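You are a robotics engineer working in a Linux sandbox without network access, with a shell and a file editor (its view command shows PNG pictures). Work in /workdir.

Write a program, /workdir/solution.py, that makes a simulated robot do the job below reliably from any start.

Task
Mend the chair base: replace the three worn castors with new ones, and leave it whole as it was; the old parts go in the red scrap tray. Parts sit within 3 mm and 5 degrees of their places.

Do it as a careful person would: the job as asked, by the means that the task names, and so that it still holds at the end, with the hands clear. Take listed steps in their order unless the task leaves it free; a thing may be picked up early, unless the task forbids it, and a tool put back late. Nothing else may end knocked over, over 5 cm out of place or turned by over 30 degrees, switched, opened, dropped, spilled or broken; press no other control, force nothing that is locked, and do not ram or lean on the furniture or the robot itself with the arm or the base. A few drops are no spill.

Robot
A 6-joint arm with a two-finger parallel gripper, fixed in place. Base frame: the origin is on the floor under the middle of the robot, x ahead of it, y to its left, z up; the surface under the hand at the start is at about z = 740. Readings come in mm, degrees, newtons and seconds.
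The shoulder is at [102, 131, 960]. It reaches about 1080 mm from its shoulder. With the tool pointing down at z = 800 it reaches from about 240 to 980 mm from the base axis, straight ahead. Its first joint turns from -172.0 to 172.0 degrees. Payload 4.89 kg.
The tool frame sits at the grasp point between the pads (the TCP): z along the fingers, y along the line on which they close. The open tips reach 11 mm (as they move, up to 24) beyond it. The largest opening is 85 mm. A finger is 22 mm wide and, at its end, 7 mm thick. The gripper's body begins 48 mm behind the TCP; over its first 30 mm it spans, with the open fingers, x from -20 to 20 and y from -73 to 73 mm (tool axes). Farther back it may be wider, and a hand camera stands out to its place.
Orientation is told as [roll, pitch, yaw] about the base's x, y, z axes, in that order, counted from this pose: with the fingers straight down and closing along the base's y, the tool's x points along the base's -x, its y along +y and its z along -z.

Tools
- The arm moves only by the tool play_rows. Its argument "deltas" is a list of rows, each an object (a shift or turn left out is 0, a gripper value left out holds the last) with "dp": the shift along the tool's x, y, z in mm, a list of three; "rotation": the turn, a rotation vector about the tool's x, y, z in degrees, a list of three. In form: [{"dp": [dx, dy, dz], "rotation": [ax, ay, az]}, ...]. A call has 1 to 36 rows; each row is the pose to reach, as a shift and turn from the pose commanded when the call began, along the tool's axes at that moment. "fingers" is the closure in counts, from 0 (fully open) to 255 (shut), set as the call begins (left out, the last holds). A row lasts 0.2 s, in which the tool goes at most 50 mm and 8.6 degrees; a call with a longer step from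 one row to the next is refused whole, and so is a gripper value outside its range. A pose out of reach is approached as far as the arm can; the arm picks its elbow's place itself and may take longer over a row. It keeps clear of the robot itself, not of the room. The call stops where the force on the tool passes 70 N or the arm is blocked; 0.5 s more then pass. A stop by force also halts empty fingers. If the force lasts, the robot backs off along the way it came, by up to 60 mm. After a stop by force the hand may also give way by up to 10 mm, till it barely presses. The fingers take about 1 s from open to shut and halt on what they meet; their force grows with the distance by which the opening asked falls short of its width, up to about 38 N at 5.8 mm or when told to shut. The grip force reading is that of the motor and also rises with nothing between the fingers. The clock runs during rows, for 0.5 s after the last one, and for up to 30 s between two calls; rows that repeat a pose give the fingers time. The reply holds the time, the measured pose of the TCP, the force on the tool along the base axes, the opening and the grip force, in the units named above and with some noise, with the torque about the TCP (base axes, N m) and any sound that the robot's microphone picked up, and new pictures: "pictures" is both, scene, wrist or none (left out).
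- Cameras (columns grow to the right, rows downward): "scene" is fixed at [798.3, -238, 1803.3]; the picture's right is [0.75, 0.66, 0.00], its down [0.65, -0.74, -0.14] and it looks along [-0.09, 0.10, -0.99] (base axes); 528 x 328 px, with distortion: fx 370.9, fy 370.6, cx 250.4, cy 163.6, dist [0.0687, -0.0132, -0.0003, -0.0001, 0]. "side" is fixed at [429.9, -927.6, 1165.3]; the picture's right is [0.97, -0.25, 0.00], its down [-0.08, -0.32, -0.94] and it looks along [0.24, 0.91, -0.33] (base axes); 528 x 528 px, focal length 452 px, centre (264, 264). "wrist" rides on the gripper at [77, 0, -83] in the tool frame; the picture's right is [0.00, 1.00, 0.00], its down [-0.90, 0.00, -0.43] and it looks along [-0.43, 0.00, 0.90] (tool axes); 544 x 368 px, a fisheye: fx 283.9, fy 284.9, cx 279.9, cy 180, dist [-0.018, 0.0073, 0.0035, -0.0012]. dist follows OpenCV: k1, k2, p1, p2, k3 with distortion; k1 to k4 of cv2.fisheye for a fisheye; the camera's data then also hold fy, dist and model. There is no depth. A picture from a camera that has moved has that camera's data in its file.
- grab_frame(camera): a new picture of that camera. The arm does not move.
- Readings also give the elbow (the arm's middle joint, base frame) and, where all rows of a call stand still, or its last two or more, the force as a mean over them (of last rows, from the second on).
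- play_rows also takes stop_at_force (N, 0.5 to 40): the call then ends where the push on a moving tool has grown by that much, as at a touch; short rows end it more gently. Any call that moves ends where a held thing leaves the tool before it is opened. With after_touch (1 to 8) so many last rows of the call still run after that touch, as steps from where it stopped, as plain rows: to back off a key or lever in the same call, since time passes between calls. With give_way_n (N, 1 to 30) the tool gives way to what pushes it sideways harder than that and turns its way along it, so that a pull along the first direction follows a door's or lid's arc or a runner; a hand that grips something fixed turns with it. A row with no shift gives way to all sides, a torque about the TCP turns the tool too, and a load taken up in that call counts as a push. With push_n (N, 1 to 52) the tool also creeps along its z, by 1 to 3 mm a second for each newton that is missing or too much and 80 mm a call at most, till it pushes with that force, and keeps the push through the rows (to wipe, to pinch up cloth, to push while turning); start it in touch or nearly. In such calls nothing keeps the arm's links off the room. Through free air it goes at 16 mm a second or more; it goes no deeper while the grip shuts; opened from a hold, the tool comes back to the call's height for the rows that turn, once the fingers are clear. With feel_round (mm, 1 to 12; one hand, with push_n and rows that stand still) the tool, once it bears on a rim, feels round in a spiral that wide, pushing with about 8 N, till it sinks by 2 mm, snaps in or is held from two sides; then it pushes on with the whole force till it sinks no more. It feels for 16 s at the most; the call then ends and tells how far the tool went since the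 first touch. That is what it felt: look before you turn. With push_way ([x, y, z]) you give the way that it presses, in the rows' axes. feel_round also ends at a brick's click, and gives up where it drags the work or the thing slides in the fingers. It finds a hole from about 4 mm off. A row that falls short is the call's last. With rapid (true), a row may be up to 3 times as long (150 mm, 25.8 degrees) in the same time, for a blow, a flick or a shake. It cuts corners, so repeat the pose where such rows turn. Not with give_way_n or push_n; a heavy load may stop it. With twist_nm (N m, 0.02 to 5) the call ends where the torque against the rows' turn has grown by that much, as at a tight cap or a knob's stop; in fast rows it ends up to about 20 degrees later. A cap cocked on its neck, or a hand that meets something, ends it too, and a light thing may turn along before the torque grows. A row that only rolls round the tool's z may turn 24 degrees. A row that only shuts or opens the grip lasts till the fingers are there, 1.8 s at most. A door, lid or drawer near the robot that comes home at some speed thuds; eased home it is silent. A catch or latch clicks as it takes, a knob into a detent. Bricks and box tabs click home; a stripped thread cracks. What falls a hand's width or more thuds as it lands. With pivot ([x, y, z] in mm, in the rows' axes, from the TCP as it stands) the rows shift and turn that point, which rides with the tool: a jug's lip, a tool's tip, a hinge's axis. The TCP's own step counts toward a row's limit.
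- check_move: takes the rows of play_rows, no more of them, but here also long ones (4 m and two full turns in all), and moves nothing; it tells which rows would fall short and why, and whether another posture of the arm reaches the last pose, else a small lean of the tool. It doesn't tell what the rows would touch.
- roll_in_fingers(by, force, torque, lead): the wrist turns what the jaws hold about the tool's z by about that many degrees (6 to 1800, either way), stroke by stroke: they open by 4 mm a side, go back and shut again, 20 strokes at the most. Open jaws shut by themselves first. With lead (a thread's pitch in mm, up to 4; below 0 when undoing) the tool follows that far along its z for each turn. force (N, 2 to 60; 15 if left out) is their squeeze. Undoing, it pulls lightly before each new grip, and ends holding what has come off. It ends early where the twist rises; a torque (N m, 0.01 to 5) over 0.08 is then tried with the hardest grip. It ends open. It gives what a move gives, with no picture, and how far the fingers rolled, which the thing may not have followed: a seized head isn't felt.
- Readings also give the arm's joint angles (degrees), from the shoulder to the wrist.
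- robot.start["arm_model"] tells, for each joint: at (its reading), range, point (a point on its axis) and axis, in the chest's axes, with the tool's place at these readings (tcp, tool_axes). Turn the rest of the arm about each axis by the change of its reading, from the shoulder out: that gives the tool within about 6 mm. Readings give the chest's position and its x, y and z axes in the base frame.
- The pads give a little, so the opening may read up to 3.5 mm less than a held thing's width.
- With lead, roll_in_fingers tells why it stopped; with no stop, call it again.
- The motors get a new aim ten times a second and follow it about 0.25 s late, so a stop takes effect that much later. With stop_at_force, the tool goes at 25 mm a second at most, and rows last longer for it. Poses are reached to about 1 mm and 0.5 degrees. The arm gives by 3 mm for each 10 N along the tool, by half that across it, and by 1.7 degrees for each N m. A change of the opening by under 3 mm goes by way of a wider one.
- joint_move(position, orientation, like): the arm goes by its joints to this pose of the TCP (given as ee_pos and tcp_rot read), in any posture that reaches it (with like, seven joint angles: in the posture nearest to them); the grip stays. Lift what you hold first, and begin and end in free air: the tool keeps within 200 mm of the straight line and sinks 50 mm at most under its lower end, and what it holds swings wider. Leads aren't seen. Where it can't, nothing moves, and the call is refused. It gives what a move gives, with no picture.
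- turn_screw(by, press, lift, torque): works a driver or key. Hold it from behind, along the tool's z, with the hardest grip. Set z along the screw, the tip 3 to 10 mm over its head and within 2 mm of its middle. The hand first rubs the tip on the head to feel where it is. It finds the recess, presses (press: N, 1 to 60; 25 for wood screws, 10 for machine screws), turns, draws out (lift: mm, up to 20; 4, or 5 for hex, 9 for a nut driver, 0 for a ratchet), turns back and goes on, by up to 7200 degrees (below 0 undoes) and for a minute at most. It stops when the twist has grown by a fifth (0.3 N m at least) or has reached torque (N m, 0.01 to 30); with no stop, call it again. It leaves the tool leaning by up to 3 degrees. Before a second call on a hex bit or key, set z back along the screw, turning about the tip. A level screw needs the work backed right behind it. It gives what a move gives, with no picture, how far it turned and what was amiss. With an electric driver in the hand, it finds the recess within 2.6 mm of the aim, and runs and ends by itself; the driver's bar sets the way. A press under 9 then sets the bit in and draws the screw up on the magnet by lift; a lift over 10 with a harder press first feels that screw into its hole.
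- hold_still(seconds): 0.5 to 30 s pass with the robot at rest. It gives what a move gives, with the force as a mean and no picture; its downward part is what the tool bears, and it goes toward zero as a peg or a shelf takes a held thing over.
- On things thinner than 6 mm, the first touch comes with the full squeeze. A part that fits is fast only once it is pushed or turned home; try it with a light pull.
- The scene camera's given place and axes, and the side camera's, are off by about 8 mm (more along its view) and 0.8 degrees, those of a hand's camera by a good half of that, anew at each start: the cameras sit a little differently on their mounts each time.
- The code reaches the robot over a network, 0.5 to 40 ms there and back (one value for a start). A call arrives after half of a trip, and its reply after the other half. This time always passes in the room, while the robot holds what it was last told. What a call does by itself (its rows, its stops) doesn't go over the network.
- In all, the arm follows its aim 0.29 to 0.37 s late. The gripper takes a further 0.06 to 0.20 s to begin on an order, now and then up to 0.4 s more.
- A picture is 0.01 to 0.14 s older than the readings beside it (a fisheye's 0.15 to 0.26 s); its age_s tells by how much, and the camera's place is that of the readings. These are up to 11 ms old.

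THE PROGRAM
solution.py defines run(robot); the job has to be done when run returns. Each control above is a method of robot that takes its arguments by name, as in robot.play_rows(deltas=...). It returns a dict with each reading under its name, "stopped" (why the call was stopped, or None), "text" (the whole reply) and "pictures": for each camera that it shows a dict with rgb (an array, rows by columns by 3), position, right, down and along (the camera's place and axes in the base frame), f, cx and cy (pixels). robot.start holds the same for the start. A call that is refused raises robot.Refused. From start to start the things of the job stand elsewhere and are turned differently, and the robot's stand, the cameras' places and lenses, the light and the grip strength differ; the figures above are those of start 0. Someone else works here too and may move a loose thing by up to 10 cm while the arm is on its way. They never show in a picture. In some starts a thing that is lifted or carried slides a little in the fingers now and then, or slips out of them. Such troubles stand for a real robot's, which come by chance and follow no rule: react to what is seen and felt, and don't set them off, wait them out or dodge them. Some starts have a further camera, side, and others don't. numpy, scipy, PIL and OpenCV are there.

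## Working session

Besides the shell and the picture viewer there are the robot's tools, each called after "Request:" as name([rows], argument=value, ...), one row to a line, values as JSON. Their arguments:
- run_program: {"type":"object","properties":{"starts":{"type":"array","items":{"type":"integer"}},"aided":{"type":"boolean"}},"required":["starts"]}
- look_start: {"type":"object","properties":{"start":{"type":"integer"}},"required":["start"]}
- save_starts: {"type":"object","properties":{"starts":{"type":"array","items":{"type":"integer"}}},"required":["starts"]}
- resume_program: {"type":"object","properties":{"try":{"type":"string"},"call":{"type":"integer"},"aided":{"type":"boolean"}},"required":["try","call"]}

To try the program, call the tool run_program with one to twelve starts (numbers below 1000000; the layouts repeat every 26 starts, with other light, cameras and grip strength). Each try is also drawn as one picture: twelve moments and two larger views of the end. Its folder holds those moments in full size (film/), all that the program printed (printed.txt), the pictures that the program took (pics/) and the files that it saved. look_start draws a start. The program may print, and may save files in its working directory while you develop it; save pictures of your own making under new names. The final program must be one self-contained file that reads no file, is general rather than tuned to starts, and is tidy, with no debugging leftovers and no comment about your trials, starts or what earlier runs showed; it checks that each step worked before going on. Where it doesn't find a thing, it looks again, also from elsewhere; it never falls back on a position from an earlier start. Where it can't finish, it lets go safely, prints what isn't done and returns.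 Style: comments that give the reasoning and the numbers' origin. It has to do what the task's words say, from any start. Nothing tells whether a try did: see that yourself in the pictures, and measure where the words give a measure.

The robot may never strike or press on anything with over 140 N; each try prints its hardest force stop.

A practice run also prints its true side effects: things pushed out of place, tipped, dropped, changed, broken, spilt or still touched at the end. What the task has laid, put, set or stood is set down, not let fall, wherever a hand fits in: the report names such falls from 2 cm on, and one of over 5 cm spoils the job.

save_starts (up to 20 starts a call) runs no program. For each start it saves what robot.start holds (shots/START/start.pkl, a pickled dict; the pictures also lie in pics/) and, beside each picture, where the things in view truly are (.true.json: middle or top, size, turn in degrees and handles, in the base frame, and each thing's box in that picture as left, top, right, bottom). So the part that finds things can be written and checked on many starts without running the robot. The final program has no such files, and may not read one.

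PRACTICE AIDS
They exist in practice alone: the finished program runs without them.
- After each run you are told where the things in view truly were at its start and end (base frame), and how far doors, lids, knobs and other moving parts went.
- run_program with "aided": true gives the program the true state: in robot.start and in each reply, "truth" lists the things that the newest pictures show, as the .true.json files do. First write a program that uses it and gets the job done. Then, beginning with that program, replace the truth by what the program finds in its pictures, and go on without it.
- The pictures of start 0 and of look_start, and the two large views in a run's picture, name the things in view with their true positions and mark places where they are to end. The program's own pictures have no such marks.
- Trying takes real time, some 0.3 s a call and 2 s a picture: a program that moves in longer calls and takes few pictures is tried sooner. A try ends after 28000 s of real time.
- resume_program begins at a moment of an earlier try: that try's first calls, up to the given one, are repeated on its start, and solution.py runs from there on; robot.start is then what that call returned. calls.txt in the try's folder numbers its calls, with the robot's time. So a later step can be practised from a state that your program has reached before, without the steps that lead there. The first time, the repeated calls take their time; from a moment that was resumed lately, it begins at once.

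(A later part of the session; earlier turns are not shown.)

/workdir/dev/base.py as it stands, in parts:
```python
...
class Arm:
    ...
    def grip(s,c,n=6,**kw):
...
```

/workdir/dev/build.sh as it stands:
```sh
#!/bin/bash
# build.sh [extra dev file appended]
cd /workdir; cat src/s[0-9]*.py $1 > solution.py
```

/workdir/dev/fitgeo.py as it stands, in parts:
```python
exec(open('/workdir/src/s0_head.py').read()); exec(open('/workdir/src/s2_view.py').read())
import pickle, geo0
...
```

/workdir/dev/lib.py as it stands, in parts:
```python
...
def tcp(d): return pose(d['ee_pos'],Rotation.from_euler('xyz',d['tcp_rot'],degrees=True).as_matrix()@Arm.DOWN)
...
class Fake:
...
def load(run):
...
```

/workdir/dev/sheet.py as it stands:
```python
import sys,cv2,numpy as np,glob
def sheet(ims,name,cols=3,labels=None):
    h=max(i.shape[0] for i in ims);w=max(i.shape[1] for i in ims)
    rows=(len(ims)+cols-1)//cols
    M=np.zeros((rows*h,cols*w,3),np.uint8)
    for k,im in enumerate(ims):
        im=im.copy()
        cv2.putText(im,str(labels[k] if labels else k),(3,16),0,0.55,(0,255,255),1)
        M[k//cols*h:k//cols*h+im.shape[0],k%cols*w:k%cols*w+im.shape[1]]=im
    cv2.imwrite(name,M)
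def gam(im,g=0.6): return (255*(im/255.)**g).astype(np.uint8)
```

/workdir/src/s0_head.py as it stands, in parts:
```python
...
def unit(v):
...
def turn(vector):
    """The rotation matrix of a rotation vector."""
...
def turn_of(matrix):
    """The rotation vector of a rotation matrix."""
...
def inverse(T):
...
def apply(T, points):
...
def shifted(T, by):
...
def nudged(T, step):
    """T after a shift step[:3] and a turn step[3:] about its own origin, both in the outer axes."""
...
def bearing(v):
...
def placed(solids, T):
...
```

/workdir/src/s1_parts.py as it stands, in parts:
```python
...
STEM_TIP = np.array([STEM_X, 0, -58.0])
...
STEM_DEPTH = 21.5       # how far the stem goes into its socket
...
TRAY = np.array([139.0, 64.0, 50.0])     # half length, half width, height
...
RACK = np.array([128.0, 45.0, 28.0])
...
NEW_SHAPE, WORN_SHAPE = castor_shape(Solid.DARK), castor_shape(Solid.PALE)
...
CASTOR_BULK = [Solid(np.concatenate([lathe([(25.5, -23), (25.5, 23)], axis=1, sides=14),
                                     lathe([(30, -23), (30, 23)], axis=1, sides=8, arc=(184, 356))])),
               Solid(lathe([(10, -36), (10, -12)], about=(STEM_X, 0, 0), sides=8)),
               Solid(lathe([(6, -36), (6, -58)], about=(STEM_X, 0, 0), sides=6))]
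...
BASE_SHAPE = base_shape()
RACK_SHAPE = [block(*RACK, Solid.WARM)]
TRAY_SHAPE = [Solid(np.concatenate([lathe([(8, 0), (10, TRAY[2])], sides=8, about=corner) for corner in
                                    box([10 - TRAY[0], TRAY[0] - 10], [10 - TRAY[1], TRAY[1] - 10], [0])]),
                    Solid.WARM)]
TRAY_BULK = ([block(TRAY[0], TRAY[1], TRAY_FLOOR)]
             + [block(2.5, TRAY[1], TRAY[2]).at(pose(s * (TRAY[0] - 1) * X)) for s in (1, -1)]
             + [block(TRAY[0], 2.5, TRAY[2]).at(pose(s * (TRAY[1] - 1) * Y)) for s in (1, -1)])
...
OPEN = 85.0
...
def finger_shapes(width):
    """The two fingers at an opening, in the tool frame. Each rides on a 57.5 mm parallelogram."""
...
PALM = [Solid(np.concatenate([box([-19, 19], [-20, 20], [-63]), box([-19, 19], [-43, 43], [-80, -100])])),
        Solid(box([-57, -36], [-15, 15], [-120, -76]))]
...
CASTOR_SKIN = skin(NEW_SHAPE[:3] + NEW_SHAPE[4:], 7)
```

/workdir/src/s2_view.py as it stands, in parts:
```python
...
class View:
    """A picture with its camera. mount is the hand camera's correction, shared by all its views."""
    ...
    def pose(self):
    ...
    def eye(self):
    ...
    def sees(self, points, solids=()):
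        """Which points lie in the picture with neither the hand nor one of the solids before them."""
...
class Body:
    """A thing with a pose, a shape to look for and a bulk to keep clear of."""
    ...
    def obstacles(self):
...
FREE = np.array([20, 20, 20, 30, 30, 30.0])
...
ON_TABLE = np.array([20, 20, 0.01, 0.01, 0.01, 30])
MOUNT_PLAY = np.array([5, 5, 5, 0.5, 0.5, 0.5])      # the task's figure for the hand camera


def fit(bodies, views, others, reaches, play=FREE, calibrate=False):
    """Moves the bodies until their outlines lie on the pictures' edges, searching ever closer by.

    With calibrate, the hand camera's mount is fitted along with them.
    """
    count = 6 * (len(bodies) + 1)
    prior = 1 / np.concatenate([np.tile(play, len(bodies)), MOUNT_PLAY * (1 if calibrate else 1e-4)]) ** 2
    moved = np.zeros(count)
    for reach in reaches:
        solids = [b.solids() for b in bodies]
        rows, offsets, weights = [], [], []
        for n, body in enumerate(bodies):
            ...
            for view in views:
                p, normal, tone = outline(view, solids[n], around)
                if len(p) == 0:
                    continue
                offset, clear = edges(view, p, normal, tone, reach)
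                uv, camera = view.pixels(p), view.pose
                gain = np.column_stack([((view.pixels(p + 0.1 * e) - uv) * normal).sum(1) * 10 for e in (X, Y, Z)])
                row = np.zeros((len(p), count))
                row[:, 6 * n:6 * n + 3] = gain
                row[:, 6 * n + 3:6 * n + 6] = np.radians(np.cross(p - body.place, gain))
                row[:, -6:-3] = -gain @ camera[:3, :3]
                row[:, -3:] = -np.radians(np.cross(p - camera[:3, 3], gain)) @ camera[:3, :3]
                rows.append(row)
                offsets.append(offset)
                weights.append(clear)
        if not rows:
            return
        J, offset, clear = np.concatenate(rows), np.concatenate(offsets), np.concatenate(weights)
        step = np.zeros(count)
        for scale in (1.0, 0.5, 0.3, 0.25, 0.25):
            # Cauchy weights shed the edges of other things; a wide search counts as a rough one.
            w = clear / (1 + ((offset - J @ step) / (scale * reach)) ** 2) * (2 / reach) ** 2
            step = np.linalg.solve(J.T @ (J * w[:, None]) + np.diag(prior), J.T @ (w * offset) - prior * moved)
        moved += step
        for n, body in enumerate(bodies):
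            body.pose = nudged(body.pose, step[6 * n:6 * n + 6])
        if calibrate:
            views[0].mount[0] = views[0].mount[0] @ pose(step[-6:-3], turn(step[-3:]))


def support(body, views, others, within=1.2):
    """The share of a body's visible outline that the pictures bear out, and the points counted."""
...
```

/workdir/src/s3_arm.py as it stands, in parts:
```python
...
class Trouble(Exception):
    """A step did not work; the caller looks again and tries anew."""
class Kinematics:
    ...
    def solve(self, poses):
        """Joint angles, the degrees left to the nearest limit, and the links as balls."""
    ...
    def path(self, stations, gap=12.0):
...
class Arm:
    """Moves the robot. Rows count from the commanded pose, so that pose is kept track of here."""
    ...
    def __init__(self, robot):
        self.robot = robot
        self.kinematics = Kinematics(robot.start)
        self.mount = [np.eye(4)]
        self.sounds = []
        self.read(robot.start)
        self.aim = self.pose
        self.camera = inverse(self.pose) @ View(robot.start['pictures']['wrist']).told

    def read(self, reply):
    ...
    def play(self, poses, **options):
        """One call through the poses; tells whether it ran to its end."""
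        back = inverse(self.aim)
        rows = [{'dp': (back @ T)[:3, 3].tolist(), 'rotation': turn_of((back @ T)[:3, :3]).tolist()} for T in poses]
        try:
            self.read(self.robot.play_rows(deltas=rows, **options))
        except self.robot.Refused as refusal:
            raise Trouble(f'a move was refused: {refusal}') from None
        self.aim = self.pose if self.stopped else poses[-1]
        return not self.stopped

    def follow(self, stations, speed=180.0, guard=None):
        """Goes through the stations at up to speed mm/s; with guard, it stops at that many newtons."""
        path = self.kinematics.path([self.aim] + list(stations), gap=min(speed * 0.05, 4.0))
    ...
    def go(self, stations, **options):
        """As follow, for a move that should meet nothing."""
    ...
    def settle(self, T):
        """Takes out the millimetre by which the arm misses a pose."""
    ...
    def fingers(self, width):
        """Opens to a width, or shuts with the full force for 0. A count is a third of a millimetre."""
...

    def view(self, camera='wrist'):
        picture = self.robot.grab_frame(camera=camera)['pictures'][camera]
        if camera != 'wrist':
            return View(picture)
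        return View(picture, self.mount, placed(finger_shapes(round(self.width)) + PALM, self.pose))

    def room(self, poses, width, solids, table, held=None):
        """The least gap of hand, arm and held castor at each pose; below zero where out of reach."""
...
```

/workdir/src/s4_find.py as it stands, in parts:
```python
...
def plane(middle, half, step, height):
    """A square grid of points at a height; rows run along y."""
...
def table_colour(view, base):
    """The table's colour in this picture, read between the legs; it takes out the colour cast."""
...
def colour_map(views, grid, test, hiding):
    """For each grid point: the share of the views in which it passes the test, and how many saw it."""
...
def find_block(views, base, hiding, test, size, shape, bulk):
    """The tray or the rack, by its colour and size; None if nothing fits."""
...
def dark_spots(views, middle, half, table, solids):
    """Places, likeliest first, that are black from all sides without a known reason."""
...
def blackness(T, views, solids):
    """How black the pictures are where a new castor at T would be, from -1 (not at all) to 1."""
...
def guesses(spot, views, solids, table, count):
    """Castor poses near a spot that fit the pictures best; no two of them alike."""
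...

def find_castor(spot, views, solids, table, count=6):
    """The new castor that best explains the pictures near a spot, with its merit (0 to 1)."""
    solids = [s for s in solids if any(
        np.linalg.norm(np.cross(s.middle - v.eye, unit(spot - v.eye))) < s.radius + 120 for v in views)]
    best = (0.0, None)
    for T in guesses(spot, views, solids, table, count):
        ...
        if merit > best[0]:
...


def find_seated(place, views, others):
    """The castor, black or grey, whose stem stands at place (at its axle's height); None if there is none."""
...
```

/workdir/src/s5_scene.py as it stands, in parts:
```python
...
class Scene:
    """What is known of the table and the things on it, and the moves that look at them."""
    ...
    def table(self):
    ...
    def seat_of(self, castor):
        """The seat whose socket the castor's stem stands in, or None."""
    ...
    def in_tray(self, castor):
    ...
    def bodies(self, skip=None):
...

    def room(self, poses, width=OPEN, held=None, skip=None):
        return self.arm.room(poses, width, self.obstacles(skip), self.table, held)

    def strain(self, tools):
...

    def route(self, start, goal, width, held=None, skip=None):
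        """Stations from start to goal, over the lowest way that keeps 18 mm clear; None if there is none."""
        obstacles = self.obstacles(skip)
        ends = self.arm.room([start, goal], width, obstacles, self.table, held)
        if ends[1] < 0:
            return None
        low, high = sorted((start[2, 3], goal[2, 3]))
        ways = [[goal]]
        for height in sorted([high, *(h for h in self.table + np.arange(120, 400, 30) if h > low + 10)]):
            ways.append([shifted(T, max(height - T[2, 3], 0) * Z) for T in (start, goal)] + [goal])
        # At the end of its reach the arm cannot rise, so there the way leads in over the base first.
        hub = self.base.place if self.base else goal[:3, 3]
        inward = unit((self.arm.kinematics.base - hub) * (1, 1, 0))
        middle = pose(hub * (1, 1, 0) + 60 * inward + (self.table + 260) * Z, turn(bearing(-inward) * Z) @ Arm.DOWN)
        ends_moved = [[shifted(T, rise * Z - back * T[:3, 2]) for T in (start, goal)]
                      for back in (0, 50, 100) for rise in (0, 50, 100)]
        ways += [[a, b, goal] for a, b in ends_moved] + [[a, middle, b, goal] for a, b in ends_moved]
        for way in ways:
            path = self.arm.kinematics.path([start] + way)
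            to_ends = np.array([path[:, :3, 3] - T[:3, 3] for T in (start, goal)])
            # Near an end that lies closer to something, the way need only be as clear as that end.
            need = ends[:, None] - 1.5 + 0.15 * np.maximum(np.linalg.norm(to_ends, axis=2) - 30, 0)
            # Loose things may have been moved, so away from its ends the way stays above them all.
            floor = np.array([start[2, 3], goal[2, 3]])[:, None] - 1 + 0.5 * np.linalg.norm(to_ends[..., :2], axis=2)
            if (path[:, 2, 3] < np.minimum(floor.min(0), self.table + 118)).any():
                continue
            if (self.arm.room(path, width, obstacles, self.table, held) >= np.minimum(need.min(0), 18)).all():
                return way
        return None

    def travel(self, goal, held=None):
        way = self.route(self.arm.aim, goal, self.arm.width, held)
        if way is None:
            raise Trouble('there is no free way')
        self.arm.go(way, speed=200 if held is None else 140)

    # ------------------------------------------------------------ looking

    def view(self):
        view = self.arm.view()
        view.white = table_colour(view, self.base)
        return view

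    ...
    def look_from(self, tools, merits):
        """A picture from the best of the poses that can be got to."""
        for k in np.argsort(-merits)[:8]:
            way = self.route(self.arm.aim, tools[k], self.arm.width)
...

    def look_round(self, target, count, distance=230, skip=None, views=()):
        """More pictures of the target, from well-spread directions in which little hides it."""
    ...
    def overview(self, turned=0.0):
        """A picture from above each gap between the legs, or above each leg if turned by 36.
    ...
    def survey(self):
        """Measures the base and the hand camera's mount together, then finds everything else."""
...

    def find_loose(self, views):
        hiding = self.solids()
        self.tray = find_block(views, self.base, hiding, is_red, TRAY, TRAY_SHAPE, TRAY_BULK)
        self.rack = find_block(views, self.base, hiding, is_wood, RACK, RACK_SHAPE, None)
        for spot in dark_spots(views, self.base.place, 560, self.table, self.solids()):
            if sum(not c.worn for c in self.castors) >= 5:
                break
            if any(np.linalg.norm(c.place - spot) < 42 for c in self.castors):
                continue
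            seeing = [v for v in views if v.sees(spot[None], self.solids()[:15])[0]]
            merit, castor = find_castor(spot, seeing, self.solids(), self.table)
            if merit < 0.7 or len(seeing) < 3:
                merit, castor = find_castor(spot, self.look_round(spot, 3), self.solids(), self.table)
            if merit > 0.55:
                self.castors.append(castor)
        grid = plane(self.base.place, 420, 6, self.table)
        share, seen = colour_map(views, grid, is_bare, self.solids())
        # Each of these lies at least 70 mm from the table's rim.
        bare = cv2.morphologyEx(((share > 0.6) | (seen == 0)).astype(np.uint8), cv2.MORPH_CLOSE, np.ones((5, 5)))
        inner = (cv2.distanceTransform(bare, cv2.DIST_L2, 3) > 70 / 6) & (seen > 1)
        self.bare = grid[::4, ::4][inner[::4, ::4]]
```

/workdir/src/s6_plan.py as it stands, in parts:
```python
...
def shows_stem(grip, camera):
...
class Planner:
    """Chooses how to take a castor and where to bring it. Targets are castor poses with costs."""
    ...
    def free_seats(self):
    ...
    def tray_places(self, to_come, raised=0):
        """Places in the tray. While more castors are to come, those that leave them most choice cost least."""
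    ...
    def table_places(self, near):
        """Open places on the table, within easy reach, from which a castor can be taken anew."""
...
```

```bash
cd /workdir && python - <<'E'
p='src/s2_view.py'; s=open(p).read()
s=s.replace("def fit(bodies, views, others, reaches, play=FREE, calibrate=False):","def fit(bodies, views, others, reaches, play=FREE, calibrate=False, axes=np.eye(3)):")
s=s.replace("    With calibrate, the hand camera's mount is fitted along with them.","    play counts along the given axes. With calibrate, the hand camera's mount is fitted as well.")
s=s.replace("row[:, 6 * n:6 * n + 3] = gain\n","row[:, 6 * n:6 * n + 3] = gain @ axes\n")
s=s.replace("np.radians(np.cross(p - body.place, gain))\n","np.radians(np.cross(p - body.place, gain)) @ axes\n")
s=s.replace("nudged(body.pose, step[6 * n:6 * n + 6])","nudged(body.pose, (step[6 * n:6 * n + 6].reshape(2, 3) @ axes.T).ravel())")
s=s.replace("MOUNT_PLAY =","IN_HAND = np.array([5, 0.3, 5, 0.3, 8, 0.3])       # tool axes: it can only slide along the pads\nMOUNT_PLAY =")
open(p,'w').write(s)

p='src/s3_arm.py'; s=open(p).read()
s=s.replace("        self.sounds = []\n","        self.sounds = []\n        self.held = None        # the pose, in the tool frame, of the castor between the fingers\n        self.held_width = 0.0\n")
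s=s.replace("""        self.aim = self.pose if self.stopped else poses[-1]
        return""","""        self.aim = self.pose if self.stopped else poses[-1]
        if self.held is not None and self.width < self.held_width - 8:
            self.held = None
            raise Trouble('a castor slipped out of the fingers')
        return""")
s=s.replace("""    def view(self, camera='wrist'):""","""    def view(self, camera='wrist', of_held=False):""")
s=s.replace("""        return View(picture, self.mount, placed(finger_shapes(round(self.width)) + PALM, self.pose))""","""        hand = finger_shapes(round(self.width)) + PALM
        if self.held is not None and not of_held:
            hand += placed(CASTOR_BULK, self.held)
        return View(picture, self.mount, placed(hand, self.pose))""")
open(p,'w').write(s)

p='src/s4_find.py'; s=open(p).read()
a=s.index("def find_castor("); b=s.index("def find_seated")
s=s[:a]+'''def merit(castor, views, solids, table):
    """How well the pictures bear a new castor out, from 0 to 1; a right pose gets 0.7 or more."""
    black = np.clip(blackness(castor.pose, views, solids) / 0.6, 0, 1)
    sunk = max(table - 3 - apply(castor.pose, CASTOR_SKIN)[:, 2].min(), 0)
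    return support(castor, views, solids)[0] * black * np.exp(-sunk / 5)


def in_line(solids, views, spot):
    """The solids that lie near a sight line to the spot."""
    return [s for s in solids if any(
        np.linalg.norm(np.cross(s.middle - v.eye, unit(spot - v.eye))) < s.radius + 120 for v in views)]


def find_castor(spot, views, solids, table, known=None):
    """The new castor that best explains the pictures near a spot, with its merit."""
    solids = in_line(solids, views, spot)

    def tried(T):
        castor = Body(T, NEW_SHAPE, CASTOR_BULK)
        fit([castor], views, solids, (5, 4, 3, 2, 2))
        return merit(castor, views, solids, table), castor

    found = [] if known is None else [tried(known)]
    if not found or found[0][0] < 0.8:
        found += [tried(T) for T in guesses(spot, views, solids, table, 6)]
    return max(found, key=lambda pair: pair[0])


'''+s[b:]
open(p,'w').write(s)

p='src/s5_scene.py'; s=open(p).read()
s=s.replace('''    def room(self, poses, width=OPEN, held=None, skip=None):
        return self.arm.room(poses, width, self.obstacles(skip), self.table, held)
''','''    def room(self, poses):
        return self.arm.room(poses, self.arm.width, self.obstacles(), self.table, self.arm.held)
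''')
s=s.replace('''    def travel(self, goal, held=None):
        way = self.route(self.arm.aim, goal, self.arm.width, held)
        if way is None:
            raise Trouble('there is no free way')
        self.arm.go(way, speed=200 if held is None else 140)
''','''    def travel(self, *goals):
        """Goes to the first of the goals to which there is a free way."""
        for goal in goals:
            way = self.route(self.arm.aim, goal, self.arm.width, self.arm.held)
            if way is not None:
                return self.arm.go(way, speed=200 if self.arm.held is None else 140)
        raise Trouble('there is no free way')
''')
s=s.replace('''    def view(self):
        view = self.arm.view()
''','''    def view(self, of_held=False):
        view = self.arm.view(of_held=of_held)
''')
a=s.index("        for k in np.argsort(-merits)[:8]"); b=s.index("    def look_round")
s=s[:a]+'''        self.travel(*tools[np.argsort(-merits)[:8]])
        return self.view()

'''+s[b:]
a=s.index("    def find_loose")
s=s[:a]+'''    def find_loose(self, views):
        """Finds the tray, the rack, the loose new castors and the bare parts of the table."""
        self.tray = self.rack = None
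        hiding = self.solids()
        self.tray = find_block(views, self.base, hiding, is_red, TRAY, TRAY_SHAPE, TRAY_BULK)
        self.rack = find_block(views, self.base, hiding, is_wood, RACK, RACK_SHAPE, None)
        if self.tray is None:
            raise Trouble('the tray was not found')
        self.castors = [c for c in self.castors if c.worn or self.seat_of(c) is not None]
        for spot in dark_spots(views, self.base.place, 560, self.table, self.solids()):
            if sum(not c.worn for c in self.castors) >= 5:
                break
            if any(np.linalg.norm(c.place - spot) < 42 for c in self.castors):
                continue
            seeing = [v for v in views if v.sees(spot[None], self.base.solids())[0]]
            merit, castor = find_castor(spot, seeing, self.solids(), self.table)
            if merit < 0.7 or len(seeing) < 3:
                merit, castor = find_castor(spot, self.look_round(spot, 3), self.solids(), self.table)
            if merit > 0.55:
                self.castors.append(castor)
        grid = plane(self.base.place, 420, 6, self.table)
        share, seen = colour_map(views, grid, is_bare, self.solids())
        # Each of these lies at least 70 mm from the table's rim.
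        bare = cv2.morphologyEx(((share > 0.6) | (seen == 0)).astype(np.uint8), cv2.MORPH_CLOSE, np.ones((5, 5)))
        inner = (cv2.distanceTransform(bare, cv2.DIST_L2, 3) > 70 / 6) & (seen > 1)
        self.bare = grid[::4, ::4][inner[::4, ::4]]

    def measure(self, castor):
        """Measures a loose castor from close by, and returns the pictures."""
        views = []
        for count in (2, 1):
            views = self.look_round(castor.place, count, skip=castor, views=views)
            merit, seen = find_castor(castor.place, views, self.solids(castor), self.table, castor.pose)
            if merit > (0.7 if len(views) < 3 else 0.55):
                castor.pose = seen.pose
                return views
        raise Trouble('a castor is no longer where it was')

    def confirm(self, castor, views):
        """A last look before the hand closes in on a loose castor, since it may have been moved."""
        view = self.view()
        solids = in_line(self.solids(castor), [view], castor.place)
        if merit(castor, [view], solids, self.table) < 0.4:
            raise Trouble('a castor is no longer where it was')
        fit([castor], views + [view], self.solids(castor), (3, 2))

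    def confirm_tray(self):
        others = [s for b in self.bodies(self.tray) for s in b.solids()]
        if support(self.tray, [self.view()], others, 3)[0] < 0.4:
            raise Trouble('the tray is no longer where it was')

    def measure_held(self, castor):
        """Finds how the castor sits between the fingers, where it may have slid."""
        view, tool = self.view(of_held=True), self.arm.pose
        castor.pose = tool @ self.arm.held
        fit([castor], [view], in_line(self.solids(), [view], castor.place), (8, 5, 3, 2), IN_HAND, axes=tool[:3, :3])
        self.arm.held = inverse(tool) @ castor.pose
'''
open(p,'w').write(s)
E
cat > src/s7_job.py <<'E'


# ---------------------------------------------------------------- the job

class Job:
    def __init__(self, robot):
        self.arm = Arm(robot)
        self.scene = Scene(self.arm)
        self.castor = self.grip = None      # what the hand holds, and how

    def let_go(self, lies_at=None):
        """Opens a little and backs away along the hand's axis."""
        arm = self.arm
        self.castor.pose = arm.pose @ arm.held if lies_at is None else lies_at
        self.scene.castors.append(self.castor)
        arm.held = None
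        arm.fingers(self.grip.width + LET_GO)
        arm.follow([arm.aim @ pose(-STAND_OFF * Z)], speed=60)

    def take(self, castor, plan, views):
        """Grasps a castor and brings it clear of its socket or of whatever lies round it."""
        arm, scene = self.arm, self.scene
        planned = castor.pose @ plan.grip.tool
        arm.fingers(plan.opening)
        scene.travel(planned @ pose(-STAND_OFF * Z))
        if views:
            scene.confirm(castor, views)
        tool = castor.pose @ plan.grip.tool
        outside = tool @ pose(-STAND_OFF * Z)
        try:
            arm.go([outside, tool], speed=25, guard=5)
            arm.settle(tool)
            arm.fingers(0)
            if abs(arm.width - plan.grip.width) > 4:
                raise Trouble(f'the fingers closed to {arm.width:.0f} mm, not to {plan.grip.width} mm')
        except Trouble:
            arm.fingers(plan.opening)
            arm.follow([outside], speed=40)
            raise
        seated = scene.seat_of(castor) is not None
        scene.castors.remove(castor)
        self.castor, self.grip = castor, plan.grip
        arm.held, arm.held_width = inverse(arm.pose) @ castor.pose, arm.width
        # A stem leaves its socket at about 10 N, and the fingers hold 35 N.
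        if not arm.follow([T @ inverse(planned) @ arm.aim for T in plan.way_out], speed=25, guard=28 if seated else 10):
            arm.follow([tool], speed=25, guard=10)
            self.let_go()
            raise Trouble('a castor did not come free')

    def tool_for(self, T):
        return T @ inverse(self.arm.held)

    def set_down(self, target, way_in):
        arm, scene = self.arm, self.scene
        hover = shifted(target, HOVER * way_in)
        if scene.in_tray(Body(target, WORN_SHAPE)):
            scene.travel(*(self.tool_for(shifted(hover, rise * Z)) for rise in (50, 25, 0)))
            scene.confirm_tray()
        scene.travel(self.tool_for(hover))
        scene.measure_held(self.castor)
        arm.go([self.tool_for(hover)], speed=60)
        if arm.follow([self.tool_for(shifted(target, 6 * way_in / way_in[2]))], speed=25, guard=4):
            arm.follow([self.tool_for(shifted(target, way_in)), self.tool_for(shifted(target, -8 * Z))], speed=8, guard=2.5)
        if (arm.pose @ arm.held)[2, 3] > target[2, 3] + 12:
            arm.follow([self.tool_for(hover)], speed=40)
            raise Trouble('something is in the way of setting a castor down')
        self.let_go()

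    def insert(self, seat):
        arm, scene = self.arm, self.scene
        hover = shifted(seat, HOVER * Z)
        scene.travel(self.tool_for(hover))
        for attempt in range(3):
            scene.measure_held(self.castor)
            above = self.tool_for(shifted(seat, (STEM_DEPTH + 6) * Z))
            arm.go([self.tool_for(hover)], speed=60)
            arm.go([above], speed=25, guard=6)
            arm.settle(above)
            arm.sounds.clear()
            arm.follow([shifted(arm.aim, -(STEM_DEPTH + 11) * Z)], speed=8, guard=14)
            if 'snap' in arm.sounds:
                return self.let_go(seat)
            arm.follow([shifted(arm.aim, (hover[2, 3] - (arm.pose @ arm.held)[2, 3]) * Z)], speed=25, guard=28)
        raise Trouble('a castor did not go into its socket')

    def scrap(self, castor, to_come):
        planner = Planner(self.scene, castor)
        for raised in (0, 14, 30, 45):
            plan = planner.plan(planner.tray_places(to_come, raised), lambda grip: 0 if grip.cost < SURE else np.inf)
            if plan:
                self.take(castor, plan, [])
                return self.set_down(plan.target, plan.way_in)
        raise Trouble('no way was found to bring a worn castor to the tray')

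    def plan_new(self, castor):
        """Straight into a socket if that goes well, else to an open place, to be taken anew."""
        planner = Planner(self.scene, castor)
        plans = [planner.plan(planner.free_seats(), lambda grip: (
            0.5 * (not shows_stem(grip, self.arm.camera)) if grip.cost < SURE else np.inf))]
        if plans[0] is None or plans[0].cost > 1.8:
            plans.append(planner.plan(planner.table_places(castor.place), lambda grip: 1.0))
        return min(filter(None, plans), key=lambda plan: plan.cost, default=None)

    def fit_new(self, loose):
        plans = {castor: self.plan_new(castor) for castor in loose}
        castor = min(loose, key=lambda c: plans[c].cost if plans[c] else np.inf)
        views = self.scene.measure(castor)
        plan = self.plan_new(castor)
        if plan is None:
            raise Trouble('no way was found to take a new castor')
        self.take(castor, plan, views)
        if plan.target[2, 2] > 0.99:
            self.insert(plan.target)
        else:
            self.set_down(plan.target, plan.way_in)

    def step(self):
        scene = self.scene
        worn = [c for c in scene.castors if c.worn and not scene.in_tray(c)]
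        loose = [c for c in scene.castors if not c.worn and scene.seat_of(c) is None]
        if worn:
            self.scrap(min(worn, key=lambda c: np.linalg.norm(c.place - scene.tray.place)), len(worn) - 1)
        elif loose:
            self.fit_new(loose)
        return bool(worn or loose)


def run(robot):
    job = Job(robot)
    job.scene.survey()
    for _ in range(14):
        try:
            if not job.step():
                break
        except Trouble as trouble:
            print(trouble)
            if job.arm.held is not None:
                break
            job.scene.find_loose(job.scene.overview())
E
cat > dev/wrap.py <<'E'


import pickle, time, traceback
np.set_printoptions(precision=1, suppress=True, linewidth=160)
_LOG, _NOTES, _T0, _OUT = [], [], time.time(), open('trace.txt', 'w')
def say(*a): print('[%d %.0fs]' % (len(_LOG) - 1, time.time() - _T0), *a, file=_OUT, flush=True)
def tell(T):
    R = T[:3, :3]; return '%s yaw %.1f tilt %.1f lean %.1f' % ((T[:3, 3] - 17 * R[:, 2]).round(1), bearing(R[:, 0]), np.degrees(np.arccos(np.clip(R[2, 2], -1, 1))), np.degrees(np.arcsin(np.clip(R[2, 1], -1, 1))))
def near(T):
    c = T[:3, 3] - 17 * T[:3, 2]
    ts = [t for t in (_LOG[-1].get('truth') or []) if 'castor' in t['name'] and 'rack' not in t['name'] and 'centre' in t]
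    if not ts: return ''
    t = min(ts, key=lambda t: np.linalg.norm(t['centre'] - c)); return '| true d=%s yaw %s tilt %s' % (c - t['centre'], t.get('yaw'), t.get('tilt'))
class Recorder:
    def __init__(s, robot):
        s.r = robot; s.start = robot.start; s.Refused = robot.Refused; _LOG.append(robot.start)
    def __getattr__(s, name):
        def call(**kw):
            d = getattr(s.r, name)(**kw); d = dict(d); d['asked'] = (name, kw); _LOG.append(d)
            if d.get('stopped') or d.get('heard'): say('   stop:', d.get('stopped'), '| heard', d.get('heard'), 'at', d.get('ee_pos'), 'F', d.get('ft_force'), 'w', d.get('grip_width'))
            return d
        return call
def state(sc):
    b = lambda x: None if x is None else x.pose.copy()
    return dict(call=len(_LOG) - 1, base=b(sc.base), tray=b(sc.tray), rack=b(sc.rack), castors=[(c.pose.copy(), c.worn) for c in sc.castors], seats=list(sc.seats), bare=sc.bare,
                mount=sc.arm.mount[0].copy(), held=sc.arm.held, tool=sc.arm.pose, aim=sc.arm.aim, width=sc.arm.width)
def hook(cls, name, after=None):
    f = getattr(cls, name)
    def g(self, *a, **k):
        sc = getattr(self, 'scene', self); st = state(sc); st['name'] = name; st['args'] = [x.pose.copy() if isinstance(x, Body) else x if isinstance(x, np.ndarray) else None for x in a]; _NOTES.append(st)
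        try: r = f(self, *a, **k)
        except Trouble as t:
            say(name, 'TROUBLE', t); raise
        st['after'] = state(sc)
        if after: after(self, st, r, *a, **k)
        return r
    setattr(cls, name, g)
def _loose(sc, st, r, *a):
    say('stock: base', sc.base.place, 'mount', sc.arm.mount[0][:3, 3], 'tray', sc.tray.place, 'rack', sc.rack and sc.rack.place, 'bare', len(sc.bare))
    for c in sc.castors:
        if sc.seat_of(c) is None: say('   ', 'worn' if c.worn else 'new', tell(c.pose))
    say('    seated', [('W' if c.worn else 'N') + '%.1f' % bearing(c.pose[:3, 0]) for c in sc.castors if sc.seat_of(c) is not None])
def _lean(T): return np.degrees(np.arccos(-T[2, 2]))
def _plan(j, st, p, c):
    say('plan', c.place, 'none' if p is None else 'c%.1f g%.1f w%d/%d lean %.0f>%.0f out%d tilt>%.0f' % (p.cost, p.grip.cost, p.grip.width, p.opening, _lean(c.pose @ p.grip.tool), _lean(p.target @ p.grip.tool), len(p.way_out), np.degrees(np.arccos(min(p.target[2, 2], 1)))))
def _held(sc, st, r, c):
    D = sc.arm.held @ inverse(st['held']); say('in hand: shift', sc.arm.held[:3, 3] - st['held'][:3, 3], 'turn', turn_of(D[:3, :3]), 'tip', apply(sc.arm.held, STEM_TIP) - apply(st['held'], STEM_TIP), 'merit', r, tell(c.pose), near(c.pose))
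hook(Scene, 'find_loose', _loose); hook(Job, 'plan_new', _plan); hook(Scene, 'measure_held', _held); hook(Scene, 'confirm_tray')
hook(Scene, 'measure', lambda sc, st, r, c: say('measured', len(r), tell(c.pose), near(c.pose)))
hook(Scene, 'confirm', lambda sc, st, r, c, v: say('confirmed', tell(c.pose), near(c.pose)))
hook(Job, 'take', lambda j, st, r, c, p, v: say('taken', 'worn' if c.worn else 'new', 'c%.1f g%.1f' % (p.cost, p.grip.cost), 'w', j.arm.width, 'lean %.0f' % _lean(j.arm.pose)))
hook(Job, 'let_go', lambda j, st, r, *a: say('let go', tell(st['tool'] @ st['held'])))
hook(Job, 'insert'); hook(Job, 'set_down')
for _n in ('check_seats', 'take_stock'):
    if hasattr(Scene, _n): hook(Scene, _n)
_run = run
def run(robot):
    try: _run(Recorder(robot))
    except Exception: say(traceback.format_exc()); print(traceback.format_exc()[-600:])
    finally:
        say('end, robot time', [d['t'] for d in _LOG if 't' in d][-1], 'pictures', sum(bool(d.get('pictures')) for d in _LOG))
        pickle.dump(_LOG, open('log.pkl', 'wb')); pickle.dump(_NOTES, open('notes.pkl', 'wb'))
E
dev/build.sh dev/wrap.py; cd /tmp && python -c "
import sys; sys.path.insert(0,'/workdir'); import solution"; cat /workdir/dev/l0
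```

```text
(no output)
```

Request:
run_program(starts=[0], aided=true)

```text
start 0: the program ran to its end; ended at 99 s after 31 calls; force stops 0; side effects: worn castor is still touched; picture: runs/010_start0/film.png
truly, at the start (base frame, mm): castor middle [929.0, -111.0, 762.0], turned -11.0 degrees; castor middle [691.0, -449.0, 762.0], turned 19.0 degrees; castor middle [949.0, -208.0, 862.0], turned -90.0 degrees; castor middle [949.0, 74.0, 862.0], turned -90.0 degrees; castor middle [843.0, -303.0, 762.0], turned -170.0 degrees; worn castor middle [515.0, -67.0, 862.0], turned -90.0 degrees; worn castor middle [681.0, -295.0, 862.0], turned -90.0 degrees; worn castor middle [681.0, 161.0, 862.0], turned -90.0 degrees; scrap tray top [741.0, 182.0, 744.0], turned -150.0 degrees; red scrap tray middle [741.0, 182.0, 765.0], turned -150.0 degrees; castor rack middle [550.0, -310.0, 754.0], turned 0.0 degrees
truly, at the end (base frame, mm): castor middle [929.0, -111.0, 762.0], turned -11.0 degrees; castor middle [691.0, -449.0, 762.0], turned 19.0 degrees; castor middle [949.0, -208.0, 862.0], turned -90.0 degrees; castor middle [949.0, 74.0, 862.0], turned -90.0 degrees; castor middle [843.0, -303.0, 762.0], turned -170.0 degrees; worn castor middle [515.0, -67.0, 862.0], turned -90.0 degrees; worn castor middle [681.0, -295.0, 862.0], turned -90.0 degrees; worn castor middle [681.0, 161.0, 907.0], turned -90.0 degrees; scrap tray top [741.0, 182.0, 744.0], turned -150.0 degrees; red scrap tray middle [741.0, 182.0, 765.0], turned -150.0 degrees
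there is no free way
```

```bash
cd /workdir; cat dev/l0; cat $(ls -d runs/*start0 | tail -1)/trace.txt
```

```text
0 ['1.6', '0.8', '0.4'] 180 36.347461462020874
16 ['1.2', '1.0', '0.4'] 98 26.00411629676819
20 ['1.1', '0.8', '0.4'] 280 21.91750955581665
22 ['1.3', '1.1', '0.7'] 34 26.383636236190796
24 ['1.2', '1.1', '0.5'] 44 26.041574954986572
3 ['0.6', '0.3', '0.3'] 319 27.172175645828247
[25 73s] stock: base [754.6 -84.3 740.4] mount [-1.6 -0.8 -1. ] tray [740.4 183.2 740.4] rack [ 549.7 -308.6  740.4] bare 529
[25 73s]     new [ 927.9 -109.9  762.2] yaw -10.1 tilt 40.6 lean -0.1
[25 73s]     new [ 842.7 -302.9  761.9] yaw -170.1 tilt 41.6 lean 0.0
[25 73s]     new [ 690.1 -449.2  762.7] yaw 19.8 tilt 42.8 lean -0.4
[25 73s]     seated ['N-90.2', 'W-90.6', 'W-90.2', 'W-89.9', 'N-89.6']
[31 111s]    stop: None | heard pop at [680.4, 162.2, 946.4] F [0.5, 0.0, -1.1] w 46.0
[31 111s] taken worn c1.6 g0.7 w 46.0 lean 0
[31 111s] set_down TROUBLE there is no free way
[31 111s] end, robot time 99.1 pictures 14
```

```bash
cd /workdir/dev && cat >> lib.py <<'E'
def latest(start): return sorted(_g.glob(f'/workdir/runs/*_start{start}'))[-1].split('/')[-1]
def notes(run): return pickle.load(open(f'/workdir/runs/{run}/log.pkl','rb')),pickle.load(open(f'/workdir/runs/{run}/notes.pkl','rb'))
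def restore(L,st):
    arm=Arm(Fake(L[0])); sc=Scene(arm); arm.mount[0]=st['mount']; arm.held=st['held']; arm.pose=st['tool']; arm.aim=st['aim']; arm.width=st['width']
    sc.base=Body(st['base'],BASE_SHAPE); sc.tray=None if st['tray'] is None else Body(st['tray'],TRAY_SHAPE,TRAY_BULK); sc.rack=None if st['rack'] is None else Body(st['rack'],RACK_SHAPE)
    sc.castors=[Body(T,WORN_SHAPE if w else NEW_SHAPE,CASTOR_BULK) for T,w in st['castors']]; sc.seats=st['seats']; sc.bare=st['bare']
    return sc
def view_at(L,n,sc,held=None):
    d=next(d for d in L[n::-1] if 'ee_pos' in d); T=tcp(d)
    v=View(L[n]['pictures']['wrist'],sc.arm.mount,placed(finger_shapes(round(d['grip_width']))+PALM+([] if held is None else placed(CASTOR_BULK,held)),T)); v.tool=T; v.width=d['grip_width']; v.truth=L[n].get('truth'); v.call=n
    v.white=table_colour(v,sc.base); return v
def views_between(L,a,b,sc,held=None): return [view_at(L,n,sc,held) for n in range(a+1,b+1) if 'wrist' in (L[n].get('pictures') or {})]
E
python - <<'E'
from lib import *
L,N=notes(latest(0)); st=N[-1]; print(st['name']); sc=restore(L,st); target,way=st['args']; print(target,way)
for rise in (50,25,0):
    goal=shifted(target,50*way+rise*Z)@inverse(sc.arm.held)
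    print(sc.room([sc.arm.aim,goal]), sc.arm.kinematics.solve(np.array([sc.arm.aim,goal]))[:2], goal[:3,3], sc.arm.aim[:3,3])
    print(sc.route(sc.arm.aim,goal,sc.arm.width,sc.arm.held) is None)
E
```

```text
set_down
[[ -0.45   0.79   0.41 699.58]
 [ -0.59  -0.61   0.53 169.06]
 [  0.67   0.     0.74 778.91]
 [  0.     0.     0.     1.  ]] [0.41 0.53 0.74]
[26.45 -2.42] (array([[  2.51,  23.45,  90.93, 114.48,  89.91, -86.93],
       [ 14.41,  57.85,  42.02,  64.33, 114.43, -29.89]]), array([64.45, 28.02])) [729.05 206.94 881.33] [680.33 161.77 946.16]
True
[26.45 -3.18] (array([[  2.51,  23.45,  90.93, 114.48,  89.91, -86.93],
       [ 14.41,  58.82,  43.87,  67.14, 114.43, -29.89]]), array([64.45, 29.87])) [729.05 206.94 856.33] [680.33 161.77 946.16]
True
[26.45  5.58] (array([[  2.51,  23.45,  90.93, 114.48,  89.91, -86.93],
       [ 14.41,  59.98,  45.35,  69.79, 114.43, -29.89]]), array([64.45, 31.35])) [729.05 206.94 831.33] [680.33 161.77 946.16]
True
```

```bash
cd /workdir/dev && python - <<'E'
from lib import *
L,N=notes(latest(0)); st=N[-1]; sc=restore(L,st); target,way=st['args']
goal=shifted(target,50*way)@inverse(sc.arm.held); start=sc.arm.aim
for far in range(0,160,10):
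    g=shifted(target,far*way)@inverse(sc.arm.held)
    print(far,sc.room([g]),sc.arm.room([g],46,sc.obstacles(),sc.table))
for back in (0,50,100):
  for rise in (0,50,100):
    a,b=[shifted(T, rise * Z - back * T[:3, 2]) for T in (start, goal)]
    path=sc.arm.kinematics.path([start,a,b,goal]); print(back,rise,sc.room(path).round().astype(int))
E
```

```text
0 [1.56] [6.05]
10 [7.79] [10.22]
20 [6.07] [10.44]
30 [8.64] [9.32]
40 [6.47] [11.2]
50 [5.58] [17.29]
60 [9.57] [24.69]
70 [8.] [30.]
80 [14.7] [30.]
90 [21.4] [30.]
100 [28.09] [30.]
110 [30.] [30.]
120 [30.] [30.]
130 [-30.] [-30.]
140 [-30.] [-30.]
150 [-30.] [-30.]
0 0 [ 26  26  19  12   6  -1  -7 -10 -13 -14 -12  -8  -6  -4  -1   2   6   6]
0 50 [26 30 30 30 30 30 30 30 30 30 30 30 30 26 20 15 10  5  0 -1 -2 -5 -5  0  4  6]
0 100 [26 30 30 30 30 30 30 30 30 30 30 30 30 30 30 30 30 30 30 30 30 30 30 30 30 29 18  7  0 -5 -5  0  4  6]
50 0 [26 30 30 30 30 30 30 30 30 30 30 30 25 19 13 11 11 15 19 23 28 21 15  8 10  6]
50 50 [26 30 30 30 30 30 30 30 30 30 30 30 30 30 30 30 30 30 30 30 30 30 30 30 30 24 20 16 11  7  3  6  6]
50 100 [ 26  30  30  30  30  30  30  30  30  30  30  30  30  30  30  30  30  30  30  30  30  30  30  30  30  30  30  30 -30 -30  30  30  30  22  16   9   6   3   0
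   6   6]
100 0 [ 26  30  30  30  30  30  30  30  30  30  30  30  30  30  30  30  30  30  30  30  30  30  30  30  30 -30 -30 -30 -30  30  30  24  17   9   9   6]
100 50 [ 26  30  30  30  30  30  30  30  30  30  30  30  30  30  30  30  30  30  30  30  30  30  30  30  30  30  30  30 -30 -30 -30 -30 -30 -30 -30  30  28  22  17
  11   6   7   6]
100 100 [ 26  30  30  30  30  30  30  30  30  30  30  30  30  30  30  30  30  30  30  30  30  30  30  30  30  30  30  30  30  30 -30 -30 -30 -30 -30 -30 -30 -30 -30
 -30 -30  30  30  24  20  16  11   7   3   6   6]
```

```bash
cd /workdir && python - <<'E'
p='src/s5_scene.py'; s=open(p).read()
a=s.index("    def route(self"); b=s.index("    # ------------------------------------------------------------ looking")
s=s[:a]+'''    def route(self, start, goal, width, held=None, skip=None):
        """A way from start to goal, or None: the stations in the open, from the first to the last.

        An end that lies close to something is joined to the open by a straight line.
        """
        room = functools.partial(self.arm.room, width=width, solids=self.obstacles(skip), table=self.table, held=held)
        if room([goal])[0] < 0:
            return None

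        def exits(T, clear):
            gap = room([T])[0]
            if gap > clear + 2:
                return [T]
            found = []
            for way in (Z, -T[:3, 2], unit(Z - T[:3, 2])):
                line = [shifted(T, far * way) for far in range(8, 161, 8)]
                gaps = room(line)
                free = np.flatnonzero((np.minimum.accumulate(gaps) > min(gap - 1.5, 4)) & (gaps > clear + 2))
                if len(free):
                    found.append((gaps[:free[0] + 1].min(), line[free[0]]))
            return [T for _, T in sorted(found, key=lambda pair: -pair[0])]

        def ways(a, b):
            low, high = sorted((a[2, 3], b[2, 3]))
            yield [a, b]
            for height in sorted([high, *(h for h in self.table + np.arange(120, 400, 30) if h > low + 10)]):
                yield [a] + [shifted(T, max(height - T[2, 3], 0) * Z) for T in (a, b)] + [b]
            # At the end of its reach the arm cannot rise, so there the way leads in over the base first.
            hub = self.base.place if self.base else goal[:3, 3]
            inward = unit((self.arm.kinematics.base - hub) * (1, 1, 0))
            middle = pose(hub * (1, 1, 0) + 60 * inward + (self.table + 260) * Z,
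                          turn(bearing(-inward) * Z) @ Arm.DOWN)
            for between, back, rise in itertools.product(([], [middle]), (0, 50, 100), (0, 50, 100)):
                first, last = (shifted(T, rise * Z - back * T[:3, 2]) for T in (a, b))
                yield [a, first, *between, last, b]

        for clear in (18, 9):
            for a, b in itertools.product(exits(start, clear), exits(goal, clear)):
                for way in ways(a, b):
                    path = self.arm.kinematics.path(way)
                    # Loose things may have been moved, so away from its ends the way stays above them all.
                    floor = np.min([T[2, 3] - 1 + 0.5 * np.linalg.norm(path[:, :2, 3] - T[:2, 3], axis=1)
                                    for T in (a, b)], axis=0)
                    if (path[:, 2, 3] >= np.minimum(floor, self.table + 118)).all() and room(path).min() > clear:
                        return way
        return None

    def travel(self, *goals):
        """Goes to the first of the goals to which there is a free way; slowly where things are near."""
        arm = self.arm
        for goal in goals:
            way = self.route(arm.aim, goal, arm.width, arm.held)
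            if way is not None:
                if way[0] is not arm.aim:
                    arm.go(way[:1], speed=25, guard=10)
                arm.go(way[1:], speed=200 if arm.held is None else 140)
                if way[-1] is not goal:
                    arm.go([goal], speed=25, guard=10)
                return
        raise Trouble('there is no free way')

'''+s[b:]
open(p,'w').write(s)
p='src/s7_job.py'; s=open(p).read()
s=s.replace("self.tool_for(shifted(hover, rise * Z)) for rise in (50, 25, 0)","self.tool_for(shifted(hover, far * way_in)) for far in (50, 25, 0)")
open(p,'w').write(s)
E
dev/build.sh dev/wrap.py
```

```text
(no output)
```

Request:
run_program(starts=[0], aided=true)

```text
start 0: the program ran to its end; ended at 415 s after 156 calls; force stops 0; side effects: castor is still touched; picture: runs/011_start0/film.png
truly, at the start (base frame, mm): castor middle [929.0, -111.0, 762.0], turned -11.0 degrees; castor middle [691.0, -449.0, 762.0], turned 19.0 degrees; castor middle [949.0, -208.0, 862.0], turned -90.0 degrees; castor middle [949.0, 74.0, 862.0], turned -90.0 degrees; castor middle [843.0, -303.0, 762.0], turned -170.0 degrees; worn castor middle [515.0, -67.0, 862.0], turned -90.0 degrees; worn castor middle [681.0, -295.0, 862.0], turned -90.0 degrees; worn castor middle [681.0, 161.0, 862.0], turned -90.0 degrees; scrap tray top [741.0, 182.0, 744.0], turned -150.0 degrees; red scrap tray middle [741.0, 182.0, 765.0], turned -150.0 degrees; castor rack middle [550.0, -310.0, 754.0], turned 0.0 degrees
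truly, at the end (base frame, mm): castor middle [610.0, 315.0, 820.0], turned -179.0 degrees; castor middle [681.0, -295.0, 862.0], turned -91.0 degrees; castor middle [949.0, -208.0, 862.0], turned -90.0 degrees; castor middle [949.0, 74.0, 862.0], turned -90.0 degrees; castor middle [515.0, -67.0, 862.0], turned -91.0 degrees; worn castor middle [763.0, 178.0, 766.0], turned 120.0 degrees; worn castor middle [813.0, 229.0, 766.0], turned -60.0 degrees; worn castor middle [694.0, 161.0, 766.0], turned -129.0 degrees; scrap tray top [741.0, 182.0, 744.0], turned -150.0 degrees; red scrap tray middle [741.0, 182.0, 765.0], turned -150.0 degrees
a move ended 9 mm short (None)
```

```bash
cd /workdir; cat $(ls -d runs/*start0 | tail -1)/trace.txt
```

```text
[31 86s] stock: base [754.6 -84.3 740.2] mount [-2.1 -0.9 -1.1] tray [740.3 183.3 740.2] rack [ 549.2 -308.5  740.2] bare 548
[31 86s]     new [ 927.9 -109.9  761.8] yaw -10.3 tilt 39.9 lean 0.1
[31 86s]     new [ 842.6 -303.1  761.6] yaw -170.2 tilt 42.0 lean 0.1
[31 86s]     new [ 690.3 -448.9  762.5] yaw 19.0 tilt 42.2 lean -0.0
[31 86s]     seated ['N-90.1', 'W-90.0', 'W-90.1', 'W-90.0', 'N-89.7']
[38 123s]    stop: None | heard pop at [680.4, 162.0, 947.1] F [0.3, -0.1, -0.3] w 46.0
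[38 123s] taken worn c1.6 g0.7 w 46.0 lean 0
[43 134s] in hand: shift [-1.2  0.1  3.3] turn [-0.3  5.2 -0.1] tip [4.  0.3 1.4] merit None [711.2 185.  801.4] yaw -127.3 tilt 47.6 lean -0.4 | true d=[-0.8 -1.  -1.6] yaw -127.0 tilt 42
[46 141s]    stop: stopped in row 8: the force on the tool changed by as much as was asked; the commanded pose now lies on the row's line, as far along as the tool got | heard None at [708.6, 181.3, 800.9] F [0.6, -0.6, 0.9] w 46.0
[48 144s] let go [692.9 160.8 767.4] yaw -127.8 tilt 42.4 lean 0.0
[55 167s]    stop: None | heard pop at [515.0, -69.8, 930.9] F [-0.1, -0.1, -1.6] w 45.9
[55 167s] taken worn c0.8 g0.1 w 45.9 lean 30
[60 181s] in hand: shift [-0.2  0.  -2.1] turn [-0.1  3.4 -0. ] tip [2.3 0.1 0.4] merit None [766.1 172.4 816.6] yaw 119.9 tilt 38.8 lean -0.1 | true d=[ 1.1 -1.6  1.6] yaw 120.0 tilt 42
[63 187s]    stop: stopped in row 6: the force on the tool changed by as much as was asked; the commanded pose now lies on the row's line, as far along as the tool got | heard None at [771.6, 162.4, 785.5] F [0.1, -0.1, 0.6] w 45.9
[65 190s] let go [765.2 173.7 768.4] yaw 119.7 tilt 42.3 lean 0.0
[72 211s]    stop: None | heard pop at [680.1, -297.6, 930.3] F [0.0, 0.4, -0.5] w 45.8
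[72 211s] taken worn c0.4 g0.1 w 45.8 lean 20
[76 221s] in hand: shift [ 0.7 -0.2 -1.2] turn [ 0.  -0.7  0. ] tip [ 0.1 -0.2 -0.8] merit None [811.7 230.3 817.1] yaw -60.5 tilt 41.5 lean 0.0 | true d=[-0.3  0.3  1.1] yaw -60.0 tilt 42
[79 229s]    stop: stopped in row 7: the force on the tool changed by as much as was asked; the commanded pose now lies on the row's line, as far along as the tool got | heard None at [805.5, 242.1, 785.5] F [0.4, 0.4, -0.4] w 45.8
[81 232s] let go [811.9 229.7 767.5] yaw -60.6 tilt 42.0 lean 0.1
[81 232s] plan [ 917.1 -108.   774.8] c2.9 g1.2 w54/74 lean 18>19 out1 tilt>42
[81 232s] plan [ 853.8 -301.1  774.2] c0.3 g0.0 w46/66 lean 2>40 out1 tilt>0
[81 233s] plan [ 679.5 -452.6  775.1] c0.3 g0.0 w46/66 lean 2>40 out1 tilt>0
[85 242s] measured 2 [ 690.2 -448.9  762.4] yaw 19.0 tilt 41.9 lean 0.0 | true d=[-0.8  0.1  0.4] yaw 19.0 tilt 42
[85 242s] plan [ 679.4 -452.6  775. ] c0.3 g0.0 w46/66 lean 2>40 out1 tilt>0
[89 250s] confirmed [ 690.3 -448.8  762.4] yaw 19.2 tilt 41.9 lean 0.0 | true d=[-0.7  0.2  0.4] yaw 19.0 tilt 42
[94 260s] taken new c0.3 g0.0 w 45.8 lean 2
[97 270s] in hand: shift [-0.4 -0.1 -0.6] turn [ 0.2  1.7 -0.6] tip [ 0.5 -0.7 -2.1] merit None [ 681.8 -295.4  914.5] yaw -89.4 tilt 2.2 lean 0.6 | true d=[-0.2 -0.4  0.5] yaw -90.0 tilt 1
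[102 281s]    stop: stopped in row 10: the force on the tool changed by as much as was asked; the commanded pose now lies on the row's line, as far along as the tool got | heard None at [680.7, -293.9, 901.8] F [0.7, 0.4, 0.2] w 45.8
[104 286s] in hand: shift [0.3 0.1 0.1] turn [-0.   0.1 -0.3] tip [ 0.3 -0.2  0.1] merit None [ 679.9 -293.8  911.7] yaw -90.0 tilt 0.4 lean 0.2 | true d=[-1.1 -0.8  0.7] yaw -91.0 tilt 2
[109 296s]    stop: stopped in row 10: the force on the tool changed by as much as was asked; the commanded pose now lies on the row's line, as far along as the tool got | heard None at [681.1, -293.5, 901.6] F [-0.5, 0.0, 1.3] w 45.8
[111 300s] in hand: shift [-0.3  0.2 -0.2] turn [-0.1 -0.  -0.1] tip [-0.3  0.2 -0.2] merit None [ 680.8 -294.5  912.9] yaw -89.9 tilt 0.4 lean 0.2 | true d=[-0.2 -0.5  0.9] yaw -91.0 tilt 2
[116 313s]    stop: stopped in row 22: the force on the tool changed by as much as was asked; the commanded pose now lies on the row's line, as far along as the tool got | heard snap at [681.5, -295.5, 879.4] F [0.2, -2.3, 0.9] w 45.8
[118 316s] let go [ 680.5 -295.9  863. ] yaw -90.3 tilt 0.8 lean 0.3
[118 317s] plan [ 917.1 -108.   774.8] c2.9 g1.2 w54/74 lean 18>19 out1 tilt>42
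[118 317s] plan [ 853.8 -301.1  774.2] c0.3 g0.0 w46/66 lean 2>40 out1 tilt>0
[123 324s] measured 2 [ 842.6 -303.   763.2] yaw -169.9 tilt 42.1 lean -0.1 | true d=[-0.4  0.   1.2] yaw -170.0 tilt 42
[123 325s] plan [ 853.8 -301.   775.8] c0.3 g0.0 w46/66 lean 2>40 out1 tilt>0
[127 331s] confirmed [ 842.4 -303.1  763.1] yaw -169.8 tilt 42.1 lean -0.2 | true d=[-0.6 -0.1  1.1] yaw -170.0 tilt 42
[132 343s] taken new c0.3 g0.0 w 46.2 lean 2
[134 351s] in hand: shift [-0.7 -0.6  0.3] turn [ 0.1  1.3 -0.5] tip [ 0.  -1.1 -0.9] merit None [515.1 -64.5 916.8] yaw -89.8 tilt 0.7 lean 0.5 | true d=[ 0.1 -0.5  0.8] yaw -90.0 tilt 1
[139 367s]    stop: None | heard snap at [515.3, -68.2, 878.8] F [-1.1, -2.1, 12.4] w 46.2
[141 370s] let go [514.9 -67.8 862.5] yaw -90.2 tilt 0.5 lean 0.1
[141 371s] plan [ 917.1 -108.   774.8] c2.9 g1.2 w54/74 lean 18>19 out1 tilt>42
[146 381s] measured 2 [ 928.2 -110.4  763. ] yaw -10.9 tilt 42.2 lean 0.6 | true d=[-0.8  0.6  1. ] yaw -11.0 tilt 42
[146 382s] plan [ 916.9 -108.5  775.6] c2.9 g1.2 w54/74 lean 20>19 out1 tilt>42
[149 389s] confirmed [ 928.2 -110.3  762.8] yaw -11.0 tilt 42.5 lean 0.6 | true d=[-0.8  0.7  0.8] yaw -11.0 tilt 42
[154 400s] taken new c2.9 g1.2 w 54.1 lean 20
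[156 411s] set_down TROUBLE a move ended 9 mm short (None)
[156 411s] end, robot time 414.8 pictures 36
```

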